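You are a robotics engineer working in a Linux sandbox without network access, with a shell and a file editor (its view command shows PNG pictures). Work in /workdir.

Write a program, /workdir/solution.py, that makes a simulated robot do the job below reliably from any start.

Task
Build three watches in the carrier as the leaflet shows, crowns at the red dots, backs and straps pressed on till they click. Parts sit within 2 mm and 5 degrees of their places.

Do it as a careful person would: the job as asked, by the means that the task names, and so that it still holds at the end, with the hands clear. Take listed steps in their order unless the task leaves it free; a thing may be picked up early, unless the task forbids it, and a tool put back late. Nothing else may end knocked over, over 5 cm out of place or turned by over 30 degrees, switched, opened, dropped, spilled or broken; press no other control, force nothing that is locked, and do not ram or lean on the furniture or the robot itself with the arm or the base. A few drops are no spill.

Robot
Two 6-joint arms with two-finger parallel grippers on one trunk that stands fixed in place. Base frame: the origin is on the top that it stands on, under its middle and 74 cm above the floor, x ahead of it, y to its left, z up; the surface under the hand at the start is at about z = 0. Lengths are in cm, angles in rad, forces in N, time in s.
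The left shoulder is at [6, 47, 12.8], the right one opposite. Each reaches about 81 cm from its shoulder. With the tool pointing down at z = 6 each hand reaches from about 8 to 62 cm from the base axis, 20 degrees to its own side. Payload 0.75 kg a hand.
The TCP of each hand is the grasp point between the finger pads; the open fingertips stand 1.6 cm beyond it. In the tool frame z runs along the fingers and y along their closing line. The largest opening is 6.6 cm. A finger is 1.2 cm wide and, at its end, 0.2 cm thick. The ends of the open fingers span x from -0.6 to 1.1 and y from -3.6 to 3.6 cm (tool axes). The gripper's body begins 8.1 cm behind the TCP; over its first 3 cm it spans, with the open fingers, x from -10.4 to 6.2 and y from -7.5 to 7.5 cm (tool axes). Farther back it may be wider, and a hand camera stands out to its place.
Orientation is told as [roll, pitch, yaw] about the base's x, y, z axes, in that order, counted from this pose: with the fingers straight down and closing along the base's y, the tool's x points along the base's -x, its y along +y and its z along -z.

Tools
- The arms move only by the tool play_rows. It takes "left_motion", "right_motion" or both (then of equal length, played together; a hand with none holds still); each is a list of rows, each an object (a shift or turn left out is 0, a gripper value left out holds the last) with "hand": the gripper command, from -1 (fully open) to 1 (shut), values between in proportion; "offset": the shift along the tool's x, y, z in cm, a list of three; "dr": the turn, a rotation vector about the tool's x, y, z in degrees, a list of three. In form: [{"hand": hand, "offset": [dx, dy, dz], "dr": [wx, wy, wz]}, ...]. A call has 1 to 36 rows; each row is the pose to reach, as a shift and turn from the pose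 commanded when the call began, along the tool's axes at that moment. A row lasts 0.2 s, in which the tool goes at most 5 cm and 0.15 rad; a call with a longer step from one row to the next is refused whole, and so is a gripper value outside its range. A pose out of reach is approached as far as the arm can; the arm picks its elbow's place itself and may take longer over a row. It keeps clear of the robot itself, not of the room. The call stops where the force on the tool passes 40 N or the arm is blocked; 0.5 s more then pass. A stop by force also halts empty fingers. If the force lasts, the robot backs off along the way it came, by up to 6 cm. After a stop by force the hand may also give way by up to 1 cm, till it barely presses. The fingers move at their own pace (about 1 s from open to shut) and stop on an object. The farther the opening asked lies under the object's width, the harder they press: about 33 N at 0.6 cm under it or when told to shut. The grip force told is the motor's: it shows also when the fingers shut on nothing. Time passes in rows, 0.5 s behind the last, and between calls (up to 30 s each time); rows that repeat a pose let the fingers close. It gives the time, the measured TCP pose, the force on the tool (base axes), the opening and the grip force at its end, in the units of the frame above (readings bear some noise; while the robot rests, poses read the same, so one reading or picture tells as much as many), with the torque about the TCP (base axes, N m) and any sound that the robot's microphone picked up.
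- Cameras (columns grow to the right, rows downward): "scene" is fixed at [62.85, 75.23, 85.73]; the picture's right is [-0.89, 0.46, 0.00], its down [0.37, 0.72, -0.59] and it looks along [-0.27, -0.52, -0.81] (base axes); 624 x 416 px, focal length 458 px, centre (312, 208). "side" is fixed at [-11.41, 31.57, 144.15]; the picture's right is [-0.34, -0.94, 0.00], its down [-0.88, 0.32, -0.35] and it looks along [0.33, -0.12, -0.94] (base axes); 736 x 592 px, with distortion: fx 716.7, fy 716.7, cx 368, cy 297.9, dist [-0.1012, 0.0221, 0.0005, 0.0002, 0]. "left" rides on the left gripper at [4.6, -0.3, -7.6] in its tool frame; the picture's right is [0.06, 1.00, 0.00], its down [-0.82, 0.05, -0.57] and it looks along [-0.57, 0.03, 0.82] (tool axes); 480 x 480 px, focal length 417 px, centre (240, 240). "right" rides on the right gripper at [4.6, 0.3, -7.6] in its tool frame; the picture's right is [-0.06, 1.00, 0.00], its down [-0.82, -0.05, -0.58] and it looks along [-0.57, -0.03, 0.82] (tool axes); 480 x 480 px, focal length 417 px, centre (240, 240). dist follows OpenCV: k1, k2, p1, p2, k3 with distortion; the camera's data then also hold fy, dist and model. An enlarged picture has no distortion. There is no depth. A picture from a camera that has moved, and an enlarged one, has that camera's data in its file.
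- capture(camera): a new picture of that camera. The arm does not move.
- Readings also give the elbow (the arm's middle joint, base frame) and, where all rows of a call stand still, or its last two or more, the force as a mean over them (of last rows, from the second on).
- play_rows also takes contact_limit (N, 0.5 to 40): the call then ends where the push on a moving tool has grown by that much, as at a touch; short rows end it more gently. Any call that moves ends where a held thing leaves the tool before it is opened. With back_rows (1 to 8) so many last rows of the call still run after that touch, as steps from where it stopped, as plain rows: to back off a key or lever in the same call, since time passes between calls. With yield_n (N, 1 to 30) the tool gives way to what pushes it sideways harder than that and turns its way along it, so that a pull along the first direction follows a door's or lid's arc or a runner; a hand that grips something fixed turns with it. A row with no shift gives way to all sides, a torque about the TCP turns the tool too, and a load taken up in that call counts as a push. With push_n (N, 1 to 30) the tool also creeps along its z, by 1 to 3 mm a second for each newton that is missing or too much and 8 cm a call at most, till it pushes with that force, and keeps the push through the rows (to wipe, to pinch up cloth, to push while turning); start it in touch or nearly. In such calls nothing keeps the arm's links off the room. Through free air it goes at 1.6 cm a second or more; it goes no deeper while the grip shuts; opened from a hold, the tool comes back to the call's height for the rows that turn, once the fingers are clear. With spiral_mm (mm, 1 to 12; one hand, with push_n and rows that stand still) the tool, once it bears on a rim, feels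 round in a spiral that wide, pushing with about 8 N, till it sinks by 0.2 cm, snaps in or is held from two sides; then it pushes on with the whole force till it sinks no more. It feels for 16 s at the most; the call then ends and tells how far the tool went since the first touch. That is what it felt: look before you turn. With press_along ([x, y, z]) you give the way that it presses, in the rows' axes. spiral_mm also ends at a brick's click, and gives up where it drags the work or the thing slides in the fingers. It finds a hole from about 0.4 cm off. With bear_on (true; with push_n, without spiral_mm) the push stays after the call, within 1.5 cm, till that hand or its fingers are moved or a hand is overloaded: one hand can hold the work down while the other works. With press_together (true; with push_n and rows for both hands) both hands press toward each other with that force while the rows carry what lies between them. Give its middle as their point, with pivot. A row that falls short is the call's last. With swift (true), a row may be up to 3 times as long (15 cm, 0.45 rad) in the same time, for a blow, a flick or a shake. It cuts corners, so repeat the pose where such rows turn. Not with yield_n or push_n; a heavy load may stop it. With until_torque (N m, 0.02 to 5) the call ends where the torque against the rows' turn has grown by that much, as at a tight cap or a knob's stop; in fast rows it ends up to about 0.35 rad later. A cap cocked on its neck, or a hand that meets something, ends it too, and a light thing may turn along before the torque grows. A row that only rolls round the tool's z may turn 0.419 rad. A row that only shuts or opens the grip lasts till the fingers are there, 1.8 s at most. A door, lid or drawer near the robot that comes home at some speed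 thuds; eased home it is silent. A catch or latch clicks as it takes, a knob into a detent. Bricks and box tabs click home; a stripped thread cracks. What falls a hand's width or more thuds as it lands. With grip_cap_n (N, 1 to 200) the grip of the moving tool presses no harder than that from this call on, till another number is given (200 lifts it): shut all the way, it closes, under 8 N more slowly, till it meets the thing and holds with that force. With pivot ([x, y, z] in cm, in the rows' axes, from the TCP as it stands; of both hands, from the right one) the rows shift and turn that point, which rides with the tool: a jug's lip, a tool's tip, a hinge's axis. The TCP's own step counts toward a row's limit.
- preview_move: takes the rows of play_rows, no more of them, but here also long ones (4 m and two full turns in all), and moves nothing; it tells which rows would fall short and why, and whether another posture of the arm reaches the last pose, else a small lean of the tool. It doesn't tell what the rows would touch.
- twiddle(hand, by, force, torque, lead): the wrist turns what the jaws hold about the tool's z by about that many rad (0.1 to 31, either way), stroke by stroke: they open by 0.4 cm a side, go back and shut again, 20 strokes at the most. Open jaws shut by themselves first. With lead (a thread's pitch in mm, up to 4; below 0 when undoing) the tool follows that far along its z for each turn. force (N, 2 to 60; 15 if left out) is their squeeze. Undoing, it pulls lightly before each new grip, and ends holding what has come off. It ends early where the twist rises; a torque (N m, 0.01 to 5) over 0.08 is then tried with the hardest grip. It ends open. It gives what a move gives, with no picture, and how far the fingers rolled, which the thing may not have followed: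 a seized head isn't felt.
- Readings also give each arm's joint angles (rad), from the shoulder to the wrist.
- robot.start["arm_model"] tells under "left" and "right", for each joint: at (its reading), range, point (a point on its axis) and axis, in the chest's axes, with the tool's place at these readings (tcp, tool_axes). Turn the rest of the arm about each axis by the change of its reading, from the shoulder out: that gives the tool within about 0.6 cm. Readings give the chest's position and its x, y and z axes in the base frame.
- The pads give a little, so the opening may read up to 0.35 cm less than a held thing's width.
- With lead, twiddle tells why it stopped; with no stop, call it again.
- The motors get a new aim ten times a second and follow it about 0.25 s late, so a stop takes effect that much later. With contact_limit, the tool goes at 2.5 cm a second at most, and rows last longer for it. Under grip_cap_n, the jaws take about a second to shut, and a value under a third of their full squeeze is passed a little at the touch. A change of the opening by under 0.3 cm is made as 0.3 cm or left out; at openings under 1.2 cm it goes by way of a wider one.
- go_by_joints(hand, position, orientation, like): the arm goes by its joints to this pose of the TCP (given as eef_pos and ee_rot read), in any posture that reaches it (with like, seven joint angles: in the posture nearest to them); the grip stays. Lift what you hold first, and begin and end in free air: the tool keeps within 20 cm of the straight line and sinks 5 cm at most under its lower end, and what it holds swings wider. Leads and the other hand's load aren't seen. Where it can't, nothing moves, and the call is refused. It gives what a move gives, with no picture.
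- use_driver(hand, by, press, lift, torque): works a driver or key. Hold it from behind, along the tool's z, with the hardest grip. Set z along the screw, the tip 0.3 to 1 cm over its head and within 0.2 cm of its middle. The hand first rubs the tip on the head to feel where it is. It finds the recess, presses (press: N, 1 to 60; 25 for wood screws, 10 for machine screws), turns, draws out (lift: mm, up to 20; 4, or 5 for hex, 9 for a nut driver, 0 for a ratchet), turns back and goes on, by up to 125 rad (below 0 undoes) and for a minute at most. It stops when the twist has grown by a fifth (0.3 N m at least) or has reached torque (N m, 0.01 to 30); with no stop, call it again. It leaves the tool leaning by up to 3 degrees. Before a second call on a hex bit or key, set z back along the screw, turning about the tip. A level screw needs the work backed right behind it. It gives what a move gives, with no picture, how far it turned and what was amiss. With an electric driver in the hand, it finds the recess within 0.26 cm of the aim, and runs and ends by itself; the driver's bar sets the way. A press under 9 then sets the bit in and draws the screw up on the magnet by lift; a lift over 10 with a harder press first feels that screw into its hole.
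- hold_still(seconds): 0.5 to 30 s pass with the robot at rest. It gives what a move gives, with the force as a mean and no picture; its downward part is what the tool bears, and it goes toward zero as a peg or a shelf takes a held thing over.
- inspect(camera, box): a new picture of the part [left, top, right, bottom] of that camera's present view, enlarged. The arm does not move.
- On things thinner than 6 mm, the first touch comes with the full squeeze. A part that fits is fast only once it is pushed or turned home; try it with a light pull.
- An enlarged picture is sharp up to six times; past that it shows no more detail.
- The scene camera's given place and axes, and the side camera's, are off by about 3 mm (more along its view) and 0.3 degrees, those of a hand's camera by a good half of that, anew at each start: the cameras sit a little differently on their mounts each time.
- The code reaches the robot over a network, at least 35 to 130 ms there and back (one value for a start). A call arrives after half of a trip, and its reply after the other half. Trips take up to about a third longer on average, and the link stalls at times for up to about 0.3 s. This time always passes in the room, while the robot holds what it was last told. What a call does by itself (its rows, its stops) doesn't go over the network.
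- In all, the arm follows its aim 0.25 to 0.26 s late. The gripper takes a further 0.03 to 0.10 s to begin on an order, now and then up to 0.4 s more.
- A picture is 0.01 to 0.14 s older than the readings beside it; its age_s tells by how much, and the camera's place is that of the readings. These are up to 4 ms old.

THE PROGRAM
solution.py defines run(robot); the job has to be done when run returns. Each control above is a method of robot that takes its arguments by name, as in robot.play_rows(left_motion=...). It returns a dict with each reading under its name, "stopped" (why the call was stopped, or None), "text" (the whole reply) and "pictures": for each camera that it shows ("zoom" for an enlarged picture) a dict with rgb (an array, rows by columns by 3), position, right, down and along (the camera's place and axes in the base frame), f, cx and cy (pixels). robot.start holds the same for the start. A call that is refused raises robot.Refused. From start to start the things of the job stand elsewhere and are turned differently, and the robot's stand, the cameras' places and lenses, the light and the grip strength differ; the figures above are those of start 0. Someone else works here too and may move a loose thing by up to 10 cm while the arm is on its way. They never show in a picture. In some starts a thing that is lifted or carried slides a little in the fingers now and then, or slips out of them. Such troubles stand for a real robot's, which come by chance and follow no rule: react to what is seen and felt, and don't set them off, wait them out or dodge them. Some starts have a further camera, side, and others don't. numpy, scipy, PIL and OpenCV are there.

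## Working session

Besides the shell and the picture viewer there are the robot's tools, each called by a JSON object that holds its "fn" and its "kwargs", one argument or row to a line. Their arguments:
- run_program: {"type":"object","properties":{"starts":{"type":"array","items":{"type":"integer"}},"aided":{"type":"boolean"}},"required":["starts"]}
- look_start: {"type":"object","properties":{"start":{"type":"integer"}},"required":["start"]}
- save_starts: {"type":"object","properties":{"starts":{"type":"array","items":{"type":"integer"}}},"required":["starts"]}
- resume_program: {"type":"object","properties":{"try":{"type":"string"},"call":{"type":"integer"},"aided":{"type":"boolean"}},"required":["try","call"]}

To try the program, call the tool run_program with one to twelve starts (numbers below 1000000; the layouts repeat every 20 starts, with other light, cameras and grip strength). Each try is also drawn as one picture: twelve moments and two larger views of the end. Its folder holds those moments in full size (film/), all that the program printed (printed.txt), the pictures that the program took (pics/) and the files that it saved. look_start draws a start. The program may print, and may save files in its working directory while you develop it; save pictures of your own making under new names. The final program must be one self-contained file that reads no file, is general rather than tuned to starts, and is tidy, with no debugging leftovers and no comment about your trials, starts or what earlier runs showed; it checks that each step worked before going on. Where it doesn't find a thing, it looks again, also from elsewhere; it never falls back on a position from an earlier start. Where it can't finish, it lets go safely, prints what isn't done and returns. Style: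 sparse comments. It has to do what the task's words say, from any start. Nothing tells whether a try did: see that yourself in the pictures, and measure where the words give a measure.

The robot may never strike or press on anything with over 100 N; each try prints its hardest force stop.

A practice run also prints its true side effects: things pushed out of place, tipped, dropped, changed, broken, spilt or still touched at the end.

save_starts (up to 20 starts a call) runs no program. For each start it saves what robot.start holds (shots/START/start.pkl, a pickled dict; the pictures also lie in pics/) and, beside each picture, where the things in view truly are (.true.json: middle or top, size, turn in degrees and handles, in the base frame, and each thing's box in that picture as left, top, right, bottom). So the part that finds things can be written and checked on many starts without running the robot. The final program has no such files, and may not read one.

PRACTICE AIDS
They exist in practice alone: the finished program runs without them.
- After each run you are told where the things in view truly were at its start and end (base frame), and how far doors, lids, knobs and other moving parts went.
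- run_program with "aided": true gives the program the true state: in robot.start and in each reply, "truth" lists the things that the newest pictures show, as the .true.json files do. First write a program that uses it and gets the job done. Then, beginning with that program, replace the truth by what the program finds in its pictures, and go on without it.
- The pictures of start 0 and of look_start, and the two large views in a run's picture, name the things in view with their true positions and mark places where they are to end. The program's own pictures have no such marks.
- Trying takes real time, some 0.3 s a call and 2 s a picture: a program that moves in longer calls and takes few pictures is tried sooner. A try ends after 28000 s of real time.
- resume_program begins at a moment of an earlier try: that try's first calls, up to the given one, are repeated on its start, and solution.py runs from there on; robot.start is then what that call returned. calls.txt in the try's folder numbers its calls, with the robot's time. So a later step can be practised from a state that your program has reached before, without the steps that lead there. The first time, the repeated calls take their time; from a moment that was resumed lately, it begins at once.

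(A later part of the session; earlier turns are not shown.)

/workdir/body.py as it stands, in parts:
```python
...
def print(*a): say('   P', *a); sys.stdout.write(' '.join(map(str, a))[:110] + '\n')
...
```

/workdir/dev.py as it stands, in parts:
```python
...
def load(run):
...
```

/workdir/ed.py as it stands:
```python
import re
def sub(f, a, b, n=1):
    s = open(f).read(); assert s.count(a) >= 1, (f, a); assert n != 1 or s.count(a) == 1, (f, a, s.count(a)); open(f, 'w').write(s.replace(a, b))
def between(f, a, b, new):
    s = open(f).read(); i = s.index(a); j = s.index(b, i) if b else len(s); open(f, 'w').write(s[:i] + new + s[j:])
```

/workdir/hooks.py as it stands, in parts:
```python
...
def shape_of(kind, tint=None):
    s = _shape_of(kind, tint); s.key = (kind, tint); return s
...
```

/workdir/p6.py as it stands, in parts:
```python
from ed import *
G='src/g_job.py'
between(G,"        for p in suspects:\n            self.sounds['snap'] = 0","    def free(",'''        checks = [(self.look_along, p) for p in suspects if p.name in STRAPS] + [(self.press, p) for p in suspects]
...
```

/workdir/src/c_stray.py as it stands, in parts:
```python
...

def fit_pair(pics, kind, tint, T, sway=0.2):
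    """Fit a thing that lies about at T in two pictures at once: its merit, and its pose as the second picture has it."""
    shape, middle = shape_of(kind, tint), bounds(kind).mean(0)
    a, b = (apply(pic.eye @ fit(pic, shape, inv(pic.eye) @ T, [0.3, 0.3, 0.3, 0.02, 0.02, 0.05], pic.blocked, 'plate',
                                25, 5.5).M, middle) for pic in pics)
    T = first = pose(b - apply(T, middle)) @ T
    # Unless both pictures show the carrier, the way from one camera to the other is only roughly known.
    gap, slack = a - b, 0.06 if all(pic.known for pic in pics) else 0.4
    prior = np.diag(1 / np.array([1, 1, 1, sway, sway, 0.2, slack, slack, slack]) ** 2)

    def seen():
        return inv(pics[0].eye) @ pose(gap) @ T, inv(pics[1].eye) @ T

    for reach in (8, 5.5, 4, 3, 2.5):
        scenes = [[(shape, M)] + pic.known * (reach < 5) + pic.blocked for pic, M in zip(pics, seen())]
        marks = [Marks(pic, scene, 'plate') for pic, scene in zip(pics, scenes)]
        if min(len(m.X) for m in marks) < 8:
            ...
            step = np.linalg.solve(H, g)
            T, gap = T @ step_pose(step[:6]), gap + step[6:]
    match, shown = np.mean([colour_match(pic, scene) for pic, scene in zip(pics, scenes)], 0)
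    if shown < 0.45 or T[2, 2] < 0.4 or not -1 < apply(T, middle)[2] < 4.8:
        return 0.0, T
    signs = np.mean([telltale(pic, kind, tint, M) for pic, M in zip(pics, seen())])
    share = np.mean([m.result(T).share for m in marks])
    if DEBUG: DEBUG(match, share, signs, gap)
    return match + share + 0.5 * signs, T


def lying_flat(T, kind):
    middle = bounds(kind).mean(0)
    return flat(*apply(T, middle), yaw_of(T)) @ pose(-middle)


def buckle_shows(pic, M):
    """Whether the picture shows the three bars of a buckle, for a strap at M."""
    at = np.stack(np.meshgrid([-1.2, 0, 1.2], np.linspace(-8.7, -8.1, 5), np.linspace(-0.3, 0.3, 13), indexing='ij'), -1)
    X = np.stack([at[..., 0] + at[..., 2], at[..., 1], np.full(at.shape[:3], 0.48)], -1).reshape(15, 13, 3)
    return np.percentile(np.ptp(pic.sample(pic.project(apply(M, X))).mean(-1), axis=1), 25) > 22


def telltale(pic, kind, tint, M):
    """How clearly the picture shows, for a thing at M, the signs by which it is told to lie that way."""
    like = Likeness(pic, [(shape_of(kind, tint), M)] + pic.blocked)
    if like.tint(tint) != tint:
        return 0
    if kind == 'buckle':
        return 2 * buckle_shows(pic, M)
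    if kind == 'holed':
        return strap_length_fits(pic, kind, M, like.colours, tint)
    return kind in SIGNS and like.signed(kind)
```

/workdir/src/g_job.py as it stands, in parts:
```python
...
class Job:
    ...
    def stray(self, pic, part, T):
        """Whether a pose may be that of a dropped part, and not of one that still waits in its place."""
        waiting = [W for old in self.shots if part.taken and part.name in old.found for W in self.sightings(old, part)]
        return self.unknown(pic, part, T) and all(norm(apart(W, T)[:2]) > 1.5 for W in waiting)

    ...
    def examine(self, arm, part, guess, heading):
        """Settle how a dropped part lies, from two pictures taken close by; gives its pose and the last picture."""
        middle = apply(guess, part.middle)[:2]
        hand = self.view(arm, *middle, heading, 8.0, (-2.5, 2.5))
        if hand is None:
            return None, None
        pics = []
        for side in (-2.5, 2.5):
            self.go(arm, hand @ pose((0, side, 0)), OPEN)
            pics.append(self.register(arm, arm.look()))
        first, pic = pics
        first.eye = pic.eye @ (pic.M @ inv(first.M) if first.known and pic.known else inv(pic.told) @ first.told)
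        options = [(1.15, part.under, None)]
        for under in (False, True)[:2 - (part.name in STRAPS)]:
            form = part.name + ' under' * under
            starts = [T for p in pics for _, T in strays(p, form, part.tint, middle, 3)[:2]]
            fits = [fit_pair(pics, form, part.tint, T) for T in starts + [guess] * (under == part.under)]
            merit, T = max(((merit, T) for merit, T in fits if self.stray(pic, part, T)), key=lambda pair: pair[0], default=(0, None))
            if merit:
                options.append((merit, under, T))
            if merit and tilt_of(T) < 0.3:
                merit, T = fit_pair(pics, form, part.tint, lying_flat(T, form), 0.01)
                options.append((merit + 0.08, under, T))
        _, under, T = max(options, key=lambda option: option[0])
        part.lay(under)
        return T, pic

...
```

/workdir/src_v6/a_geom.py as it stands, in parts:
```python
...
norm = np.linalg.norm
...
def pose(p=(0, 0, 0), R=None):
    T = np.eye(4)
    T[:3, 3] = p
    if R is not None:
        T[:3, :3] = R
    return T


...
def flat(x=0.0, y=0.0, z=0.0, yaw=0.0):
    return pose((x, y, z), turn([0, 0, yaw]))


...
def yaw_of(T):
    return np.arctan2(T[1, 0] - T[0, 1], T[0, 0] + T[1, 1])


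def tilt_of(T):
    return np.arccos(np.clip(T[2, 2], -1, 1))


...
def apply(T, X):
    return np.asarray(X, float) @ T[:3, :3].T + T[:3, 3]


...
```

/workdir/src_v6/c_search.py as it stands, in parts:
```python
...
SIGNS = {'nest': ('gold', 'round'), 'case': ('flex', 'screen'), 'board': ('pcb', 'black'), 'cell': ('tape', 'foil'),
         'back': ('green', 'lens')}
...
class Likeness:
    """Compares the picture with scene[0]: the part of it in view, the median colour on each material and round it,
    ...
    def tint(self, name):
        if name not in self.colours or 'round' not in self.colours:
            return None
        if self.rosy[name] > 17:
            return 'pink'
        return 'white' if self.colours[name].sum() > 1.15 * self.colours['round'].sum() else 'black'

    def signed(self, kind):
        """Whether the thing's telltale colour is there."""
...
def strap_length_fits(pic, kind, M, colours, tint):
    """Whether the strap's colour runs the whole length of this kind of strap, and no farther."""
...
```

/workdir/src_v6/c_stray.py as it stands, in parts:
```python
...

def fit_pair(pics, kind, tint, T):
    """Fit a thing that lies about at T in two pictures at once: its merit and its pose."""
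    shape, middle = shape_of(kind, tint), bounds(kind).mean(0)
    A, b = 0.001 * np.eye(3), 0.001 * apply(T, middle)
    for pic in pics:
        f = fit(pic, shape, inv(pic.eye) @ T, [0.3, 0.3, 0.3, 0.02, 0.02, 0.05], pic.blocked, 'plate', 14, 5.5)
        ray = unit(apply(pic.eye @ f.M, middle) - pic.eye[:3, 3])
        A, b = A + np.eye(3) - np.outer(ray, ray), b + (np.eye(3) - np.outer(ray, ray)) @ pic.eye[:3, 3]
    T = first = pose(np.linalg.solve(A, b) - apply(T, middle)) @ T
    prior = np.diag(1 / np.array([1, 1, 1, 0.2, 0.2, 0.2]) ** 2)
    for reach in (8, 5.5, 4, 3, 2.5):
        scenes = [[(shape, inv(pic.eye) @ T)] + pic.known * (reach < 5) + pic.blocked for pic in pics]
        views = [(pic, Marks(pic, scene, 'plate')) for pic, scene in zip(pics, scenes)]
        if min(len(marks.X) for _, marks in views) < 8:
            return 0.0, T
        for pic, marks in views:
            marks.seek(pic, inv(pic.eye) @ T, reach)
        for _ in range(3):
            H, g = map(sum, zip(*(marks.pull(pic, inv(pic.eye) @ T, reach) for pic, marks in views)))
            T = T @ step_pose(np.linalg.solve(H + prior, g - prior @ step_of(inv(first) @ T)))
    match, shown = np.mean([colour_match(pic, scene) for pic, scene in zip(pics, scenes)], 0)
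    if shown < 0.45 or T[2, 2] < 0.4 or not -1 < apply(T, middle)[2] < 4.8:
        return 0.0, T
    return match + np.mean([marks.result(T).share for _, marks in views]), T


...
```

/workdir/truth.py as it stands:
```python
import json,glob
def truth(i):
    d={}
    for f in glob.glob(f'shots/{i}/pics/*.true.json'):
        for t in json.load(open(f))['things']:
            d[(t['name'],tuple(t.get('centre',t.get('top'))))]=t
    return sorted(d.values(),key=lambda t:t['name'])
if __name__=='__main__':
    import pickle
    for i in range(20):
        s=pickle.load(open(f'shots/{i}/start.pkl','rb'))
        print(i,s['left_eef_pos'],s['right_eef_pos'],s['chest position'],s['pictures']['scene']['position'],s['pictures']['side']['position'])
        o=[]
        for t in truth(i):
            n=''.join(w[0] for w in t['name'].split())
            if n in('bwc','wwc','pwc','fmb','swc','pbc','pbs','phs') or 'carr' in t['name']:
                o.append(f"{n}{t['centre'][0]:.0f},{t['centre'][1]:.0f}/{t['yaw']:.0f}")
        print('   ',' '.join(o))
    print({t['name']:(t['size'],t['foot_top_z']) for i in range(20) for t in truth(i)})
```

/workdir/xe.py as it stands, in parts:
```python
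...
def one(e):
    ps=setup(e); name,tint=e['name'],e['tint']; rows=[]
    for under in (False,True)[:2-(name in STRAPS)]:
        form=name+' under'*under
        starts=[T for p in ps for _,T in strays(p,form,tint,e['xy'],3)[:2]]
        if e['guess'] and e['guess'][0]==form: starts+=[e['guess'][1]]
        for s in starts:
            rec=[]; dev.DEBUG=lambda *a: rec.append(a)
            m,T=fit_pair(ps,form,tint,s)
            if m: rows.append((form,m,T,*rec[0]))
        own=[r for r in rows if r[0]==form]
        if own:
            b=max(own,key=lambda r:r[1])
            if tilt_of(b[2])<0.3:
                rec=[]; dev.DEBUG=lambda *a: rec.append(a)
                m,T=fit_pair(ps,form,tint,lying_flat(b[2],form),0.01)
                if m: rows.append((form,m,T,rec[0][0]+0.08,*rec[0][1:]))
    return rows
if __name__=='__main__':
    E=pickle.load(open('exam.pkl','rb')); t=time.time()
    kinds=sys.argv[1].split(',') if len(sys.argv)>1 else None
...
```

View /workdir/v/a.png

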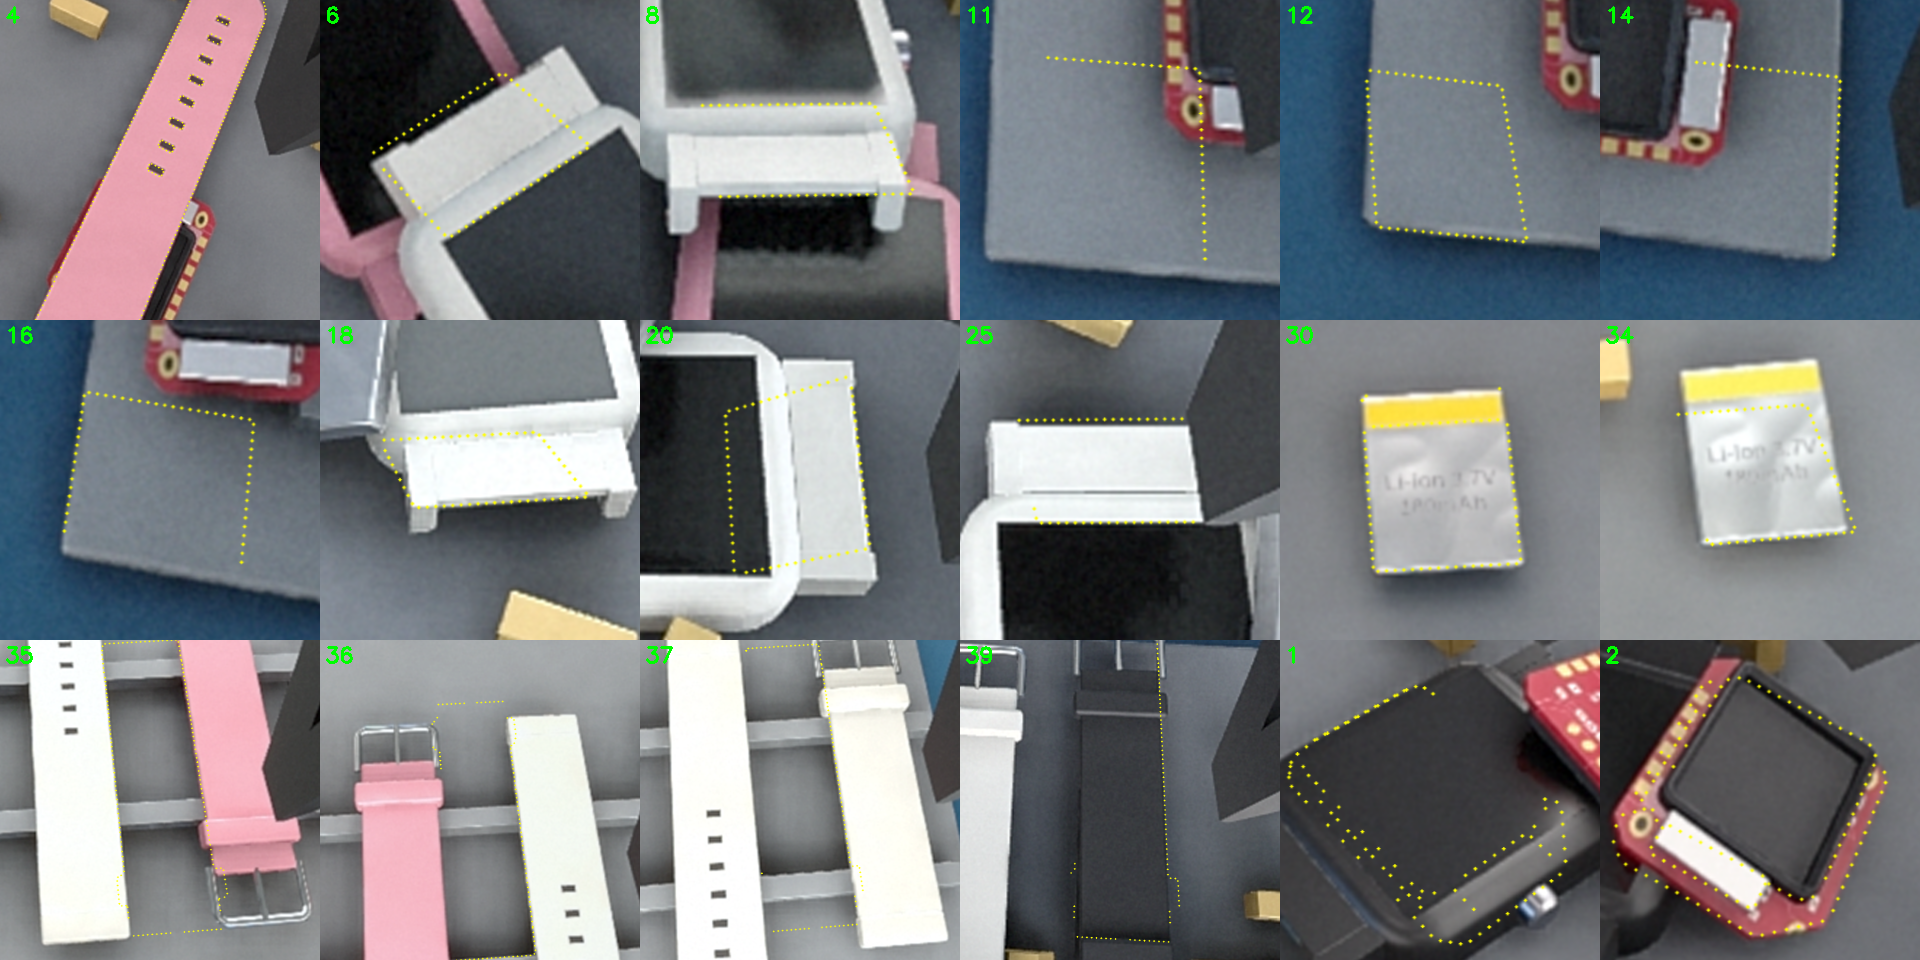

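```bash
cd /workdir && python - <<'E'
from ed import *
f='src/c_stray.py'
between(f,"def telltale(","","""def telltale(pic, kind, tint, M):
    \"\"\"The merit that a thing at M gains or loses by the signs that tell it from its likes.\"\"\"
    like = Likeness(pic, [(shape_of(kind, tint), M)] + pic.blocked)
    if like.tint(tint) != tint:
        return -0.3
    if kind == 'buckle':
        return 1.0 if buckle_shows(pic, M) else -0.3
    if strap_length_fits(pic, kind, M, like.colours, tint) if kind == 'holed' else kind in SIGNS and like.signed(kind):
        return 0.5
    return -0.5 if kind.startswith('cell') else 0.0
""")
sub(f,"return match + share + 0.5 * signs, T","return match + share + signs, T")
E
python - <<'E'
from dev import *
E=pickle.load(open('exam.pkl','rb')); R=pickle.load(open('xe.pkl','rb'))
for e in E:
    if e['name']=='cell' and e['run'].startswith('050'):
        tr=[t for t in e['truth'] if 'cell' in t['name'] and norm(np.subtract(t['centre'][:2],e['xy']))<3.2]
        print(e['run'],e['n'],bool(e['known'][1]),[(t['centre'],t['tilt']) for t in tr],[(float(round(r[3],2)),float(round(r[4],2)),round(deg(tilt_of(r[2]))),float(round(r[2][2,3],2))) for r in R[e['run'],e['n']] if r[0]=='cell'][-3:])
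E
```

```text
050_start100 96 True [([36.4, 23.6, 0.8], 28)] [(0.71, 0.84, 11, 0.61), (0.64, 0.8, 8, 0.95), (0.8, 0.8, 0, 0.38)]
050_start100 102 True [([36.4, 23.6, 0.8], 28)] [(0.66, 0.95, 29, 0.77), (0.66, 0.95, 28, 0.64)]
050_start101 121 True [([24.9, -5.9, 1.2], 0)] [(0.7, 1.0, 8, 0.78)]
050_start102 116 True [([27.7, -5.3, 1.2], 0)] [(0.6, 0.99, 2, 0.26), (0.6, 1.0, 5, 0.29), (0.68, 1.0, 0, 0.28)]
050_start102 118 True [([27.7, -5.3, 1.2], 0)] [(0.58, 0.82, 6, 1.02), (0.68, 0.99, 10, 0.91), (0.7, 0.93, 0, 1.15)]
050_start103 203 True [([25.7, -4.6, 1.2], 0)] [(0.6, 0.94, 16, 0.69), (0.57, 1.0, 8, 0.55)]
050_start103 205 True [([25.7, -4.6, 1.2], 0)] []
050_start104 164 True [([37.0, 13.8, 0.3], 5)] [(0.68, 1.0, 7, 0.3), (0.25, 0.39, 34, 1.29), (0.77, 1.0, 0, 0.31)]
050_start104 185 True [([36.8, 13.7, 0.4], 6)] [(0.13, 0.19, 29, 1.3), (0.69, 1.0, 8, 0.38), (0.77, 0.99, 0, 0.39)]
050_start107 106 True [([24.8, 18.3, 2.4], 12)] [(0.87, 0.88, 10, 1.93), (0.87, 0.88, 10, 1.92), (0.96, 0.81, 0, 1.58)]
050_start107 117 True [([24.7, 18.1, 2.2], 9)] [(0.84, 1.0, 11, 1.93), (0.83, 1.0, 11, 1.99)]
050_start107 128 True [] [(-0.01, 0.66, 28, 1.4), (0.07, 0.49, 44, 2.82), (0.01, 0.6, 47, 3.72)]
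050_start107 132 True [] [(-0.07, 0.12, 1, 2.09), (-0.12, 0.46, 20, 1.93), (-0.11, 0.26, 2, 1.55)]
```

```bash
cd /workdir && python - <<'E'
from ed import *
f='src/c_stray.py'
sub(f,'def fit_pair(pics, kind, tint, T, sway=0.2):','def fit_pair(pics, kind, tint, T):')
sub(f,"sway, sway, 0.2, slack","0.2, 0.2, 0.2, slack")
between(f,"def lying_flat","def buckle_shows","")
sub(f,"    return match + share + signs, T","""    if kind.startswith('cell') and tilt_of(T) < 0.2:
        # So small a thing does not show so slight a tilt.
        T = flat(*apply(T, middle), yaw_of(T)) @ pose(-middle)
    return match + share + signs, T""")
f='src/g_job.py'
between(f,"            fits = [fit_pair(pics, form","        _, under, T = max(options","""            for start in starts + [guess] * (under == part.under):
                merit, T = fit_pair(pics, form, part.tint, start)
                if merit and self.stray(pic, part, T):
                    options.append((merit, under, T))
""")
between('xe.py',"        own=[r","    return rows","")
E
grep -n "FOUND\|EXAMINED\| ! " runs/050_start107/log.txt | sed -n 1,60p | cut -c1-150
```

```text
2:[  36 c13] FOUND case of the pink watch [ 56.38  32.27   0.32 -53.79] p4
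46:[ 108 c54] FOUND case of the black watch [  8.95  29.6   -0.15 -82.15] p20
86:[ 156 c81]   EXAMINED p31 case [ 19.84  38.09   0.03 -42.03] t2
87:[ 156 c81] FOUND case of the white watch [ 19.77  38.18  -0.56 -42.03] p31
119:[ 196 c110] FOUND board of the pink watch [ 39.86  51.53   1.39 -90.43] p41
146:[ 233 c134] FOUND board of the black watch [ 39.6   43.76   1.38 -90.19] p49
173:[ 267 c159] FOUND board of the white watch [ 39.52  36.16   1.34 -90.38] p57
212:[ 321 c197] FOUND cell of the pink watch [ 32.08  43.75   1.13 -90.14] p69
260:[ 371 c248] FOUND cell of the black watch [ 32.2   51.34   1.18 -90.14] p97
270:[ 387 c261]   ! put the left arm was stopped: stopped in row 18 (left hand): the held thing left the tool; the commanded pose is now the measured 
288:[ 405 c275]   EXAMINED p106 cell [ 24.35  17.9    2.19 -89.42] t9
295:[ 418 c281] FOUND cell of the black watch [-8.3  -0.2   0.79  0.56] p108
305:[ 430 c292]   ! servo the cell of the black watch is not where it was put
306:[ 430 c292]   ! pick the cell of the black watch is not where it was put
323:[ 442 c303]   EXAMINED p117 cell [ 24.62  17.67   2.   -93.64] t9
330:[ 452 c308] FOUND cell of the black watch [-8.18 -0.34  0.58 -3.48] p119
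354:[ 490 c330]   EXAMINED p128 cell none
366:[ 516 c338]   EXAMINED p132 cell none
367:[ 522 c340] FOUND cell of the white watch [ 32.03  36.05   0.98 -90.78] p133
408:[ 582 c390] FOUND back of the pink watch [ 22.19 -19.38   1.44 -95.81] p155
461:[ 650 c445] FOUND back of the black watch [ 21.56 -26.79   1.06 -95.65] p173
543:[ 758 c517] FOUND back of the white watch [ 22.84 -11.84   1.49 -95.83] p193
615:[ 859 c592] FOUND buckle strap of the pink watch [ 39.07 -19.04   0.99 -95.87] p219
661:[ 935 c642] FOUND buckle strap of the black watch [ 36.5  -32.76   1.05 -96.04] p235
1137:[1423 c998] FOUND buckle strap of the white watch [ 39.91  -9.82   1.12 -95.83] p347
1210:[1527 c1065] FOUND holed strap of the pink watch [ 29.57 -22.78   1.15 -95.84] p367
1253:[1601 c1106] FOUND holed strap of the white watch [ 30.43 -13.48   1.21 -95.94] p378
1613:[1952 c1368]   ! servo the buckle strap of the black watch has slid in the fingers
1614:[1952 c1368]   ! put the buckle strap of the black watch has slid in the fingers
1837:[2212 c1555]   EXAMINED p513 buckle none
1841:[2222 c1559]   EXAMINED p515 buckle none
1849:[2243 c1566]   EXAMINED p518 buckle none
1856:[2257 c1570]   EXAMINED p520 buckle none
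1860:[2267 c1574]   EXAMINED p522 buckle none
1872:[2300 c1585]   EXAMINED p527 buckle none
1888:[2325 c1594]   EXAMINED p531 buckle [ 33.73 -27.36   1.17 -94.83] t3
1893:[2329 c1597] FOUND buckle strap of the black watch [ 38.28 -27.74   0.66 -94.83] p533
1975:[2434 c1656]   EXAMINED p551 buckle [33.88 13.84  1.21 88.53] t3
1980:[2442 c1659] FOUND buckle strap of the black watch [ -4.28   4.64  -0.77 178.99] p553
2313:[2818 c1929]   ! put the left arm was stopped: stopped in row 6 (left hand): the held thing left the tool; the commanded pose is now the measured
2325:[2836 c1942]   EXAMINED p632 buckle [ 15.99  17.54   1.87 -82.84] t16
2330:[2844 c1945] FOUND buckle strap of the black watch [-8.56 -4.04  1.31  7.55] p634
2458:[2925 c2010]   ! servo the buckle strap of the black watch has slid in the fingers
2459:[2925 c2010]   ! put the buckle strap of the black watch has slid in the fingers
2475:[2952 c2031]   ! servo the left arm was stopped: stopped in row 5 (left hand): the force on the tool passed its limit at 51 N (the readings are f
2476:[2952 c2031]   ! put the left arm was stopped: stopped in row 5 (left hand): the force on the tool passed its limit at 51 N (the readings are fro
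2486:[2978 c2052]   EXAMINED p668 buckle none
2492:[3001 c2059]   EXAMINED p671 buckle none
2497:[3013 c2063]   EXAMINED p673 buckle none
2501:[3018 c2067]   EXAMINED p675 buckle none
2507:[3034 c2073]   EXAMINED p678 buckle [ 16.72  13.66   1.54 -89.97] t4
2512:[3041 c2076] FOUND buckle strap of the black watch [-3.99 -3.22 -0.02  0.63] p680
2553:[3068 c2095]   ! servo the buckle strap of the black watch has slid in the fingers
2554:[3068 c2095]   ! put the buckle strap of the black watch has slid in the fingers
```

```bash
cd /workdir && ls runs | tr '\n' ' '; ls runs/050_start107 | grep -v "^o[0-9]" ; python - <<'E'
from truth import truth
for i in (7,2,1):
    print(i,[(t['name'],t['centre'],t['yaw']) for t in truth(i) if 'strap' in t['name'] or 'back' in t['name']])
print([len([t for t in truth(i) if any(k in t['name'] for k in('strap','back cover','watch case','main board','watch cell'))]) for i in range(20)])
E
du -sh runs; df -h /workdir | tail -1
```

```text
002_start1 003_start0 004_start0 005_start0 006_start0 007_start0 008_start2 009_start2 009_start25 009_start47 010_start2 011_start2 012_start2 013_start2 014_start2 015_start2 016_start2 016_start25 017_start2 017_start25 018_start20 018_start21 018_start23 018_start27 018_start29 018_start31 018_start33 018_start38 019_start20 020_start21 020_start23 020_start27 020_start29 020_start31 020_start33 020_start38 021_start25 022_start25 023_start25 023_start31 024_start31 025_start31 026_start31 027_start25 027_start31 028_start25 029_start25 030_start25 031_start25 032_start25 033_start25 034_start25 035_start25 036_start25 037_start25 038_start25 039_start25 040_start25 040_start31 040_start40 040_start43 040_start47 040_start58 041_start25 041_start31 041_start40 041_start43 041_start47 041_start58 042_start40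 042_start43 042_start47 042_start58 044_start62 044_start64 044_start65 044_start66 044_start68 044_start69 044_start70 044_start72 045_start80 045_start83 045_start85 045_start87 046_start85 047_start83 048_start83 049_start84 049_start86 049_start89 049_start92 050_start100 050_start101 050_start102 050_start103 050_start104 050_start105 050_start106 050_start107 050_start108 050_start109 calls.txt
film
film.png
log.txt
pics
printed.txt
solution.py
state.pkl
stream.pkl
7 [('black back cover', [21.3, -27.1, 1.6], -95.0), ('black buckle strap', [33.5, -27.6, 1.4], -95.0), ('black holed strap', [34.5, -32.3, 1.3], -95.0), ('pink back cover', [22.0, -19.7, 1.6], -95.0), ('white back cover', [22.6, -12.2, 1.6], -95.0), ('white buckle strap', [35.2, -9.3, 1.4], -95.0), ('white holed strap', [36.1, -14.0, 1.3], -95.0)]
2 [('black back cover', [22.1, -42.5, 1.6], -86.0), ('black buckle strap', [34.3, -41.2, 1.4], -86.0), ('black holed strap', [35.9, -45.7, 1.3], -86.0), ('pink back cover', [21.6, -35.0, 1.6], -86.0), ('white back cover', [21.2, -27.6, 1.6], -86.0), ('white buckle strap', [33.1, -22.8, 1.4], -86.0), ('white holed strap', [34.8, -27.3, 1.3], -86.0)]
1 [('black back cover', [27.0, -50.2, 1.6], -100.0), ('black buckle strap', [39.1, -51.8, 1.4], -100.0), ('black holed strap', [39.6, -56.5, 1.3], -100.0), ('pink back cover', [28.3, -42.8, 1.6], -100.0), ('white back cover', [29.6, -35.4, 1.6], -100.0), ('white buckle strap', [42.4, -33.7, 1.4], -100.0), ('white holed strap', [42.9, -38.4, 1.3], -100.0)]
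[16, 16, 16, 16, 16, 16, 16, 16, 16, 16, 16, 16, 16, 16, 16, 16, 16, 16, 16, 16]
11G	runs
/dev/vda        252G   14G   68G  17% /
```

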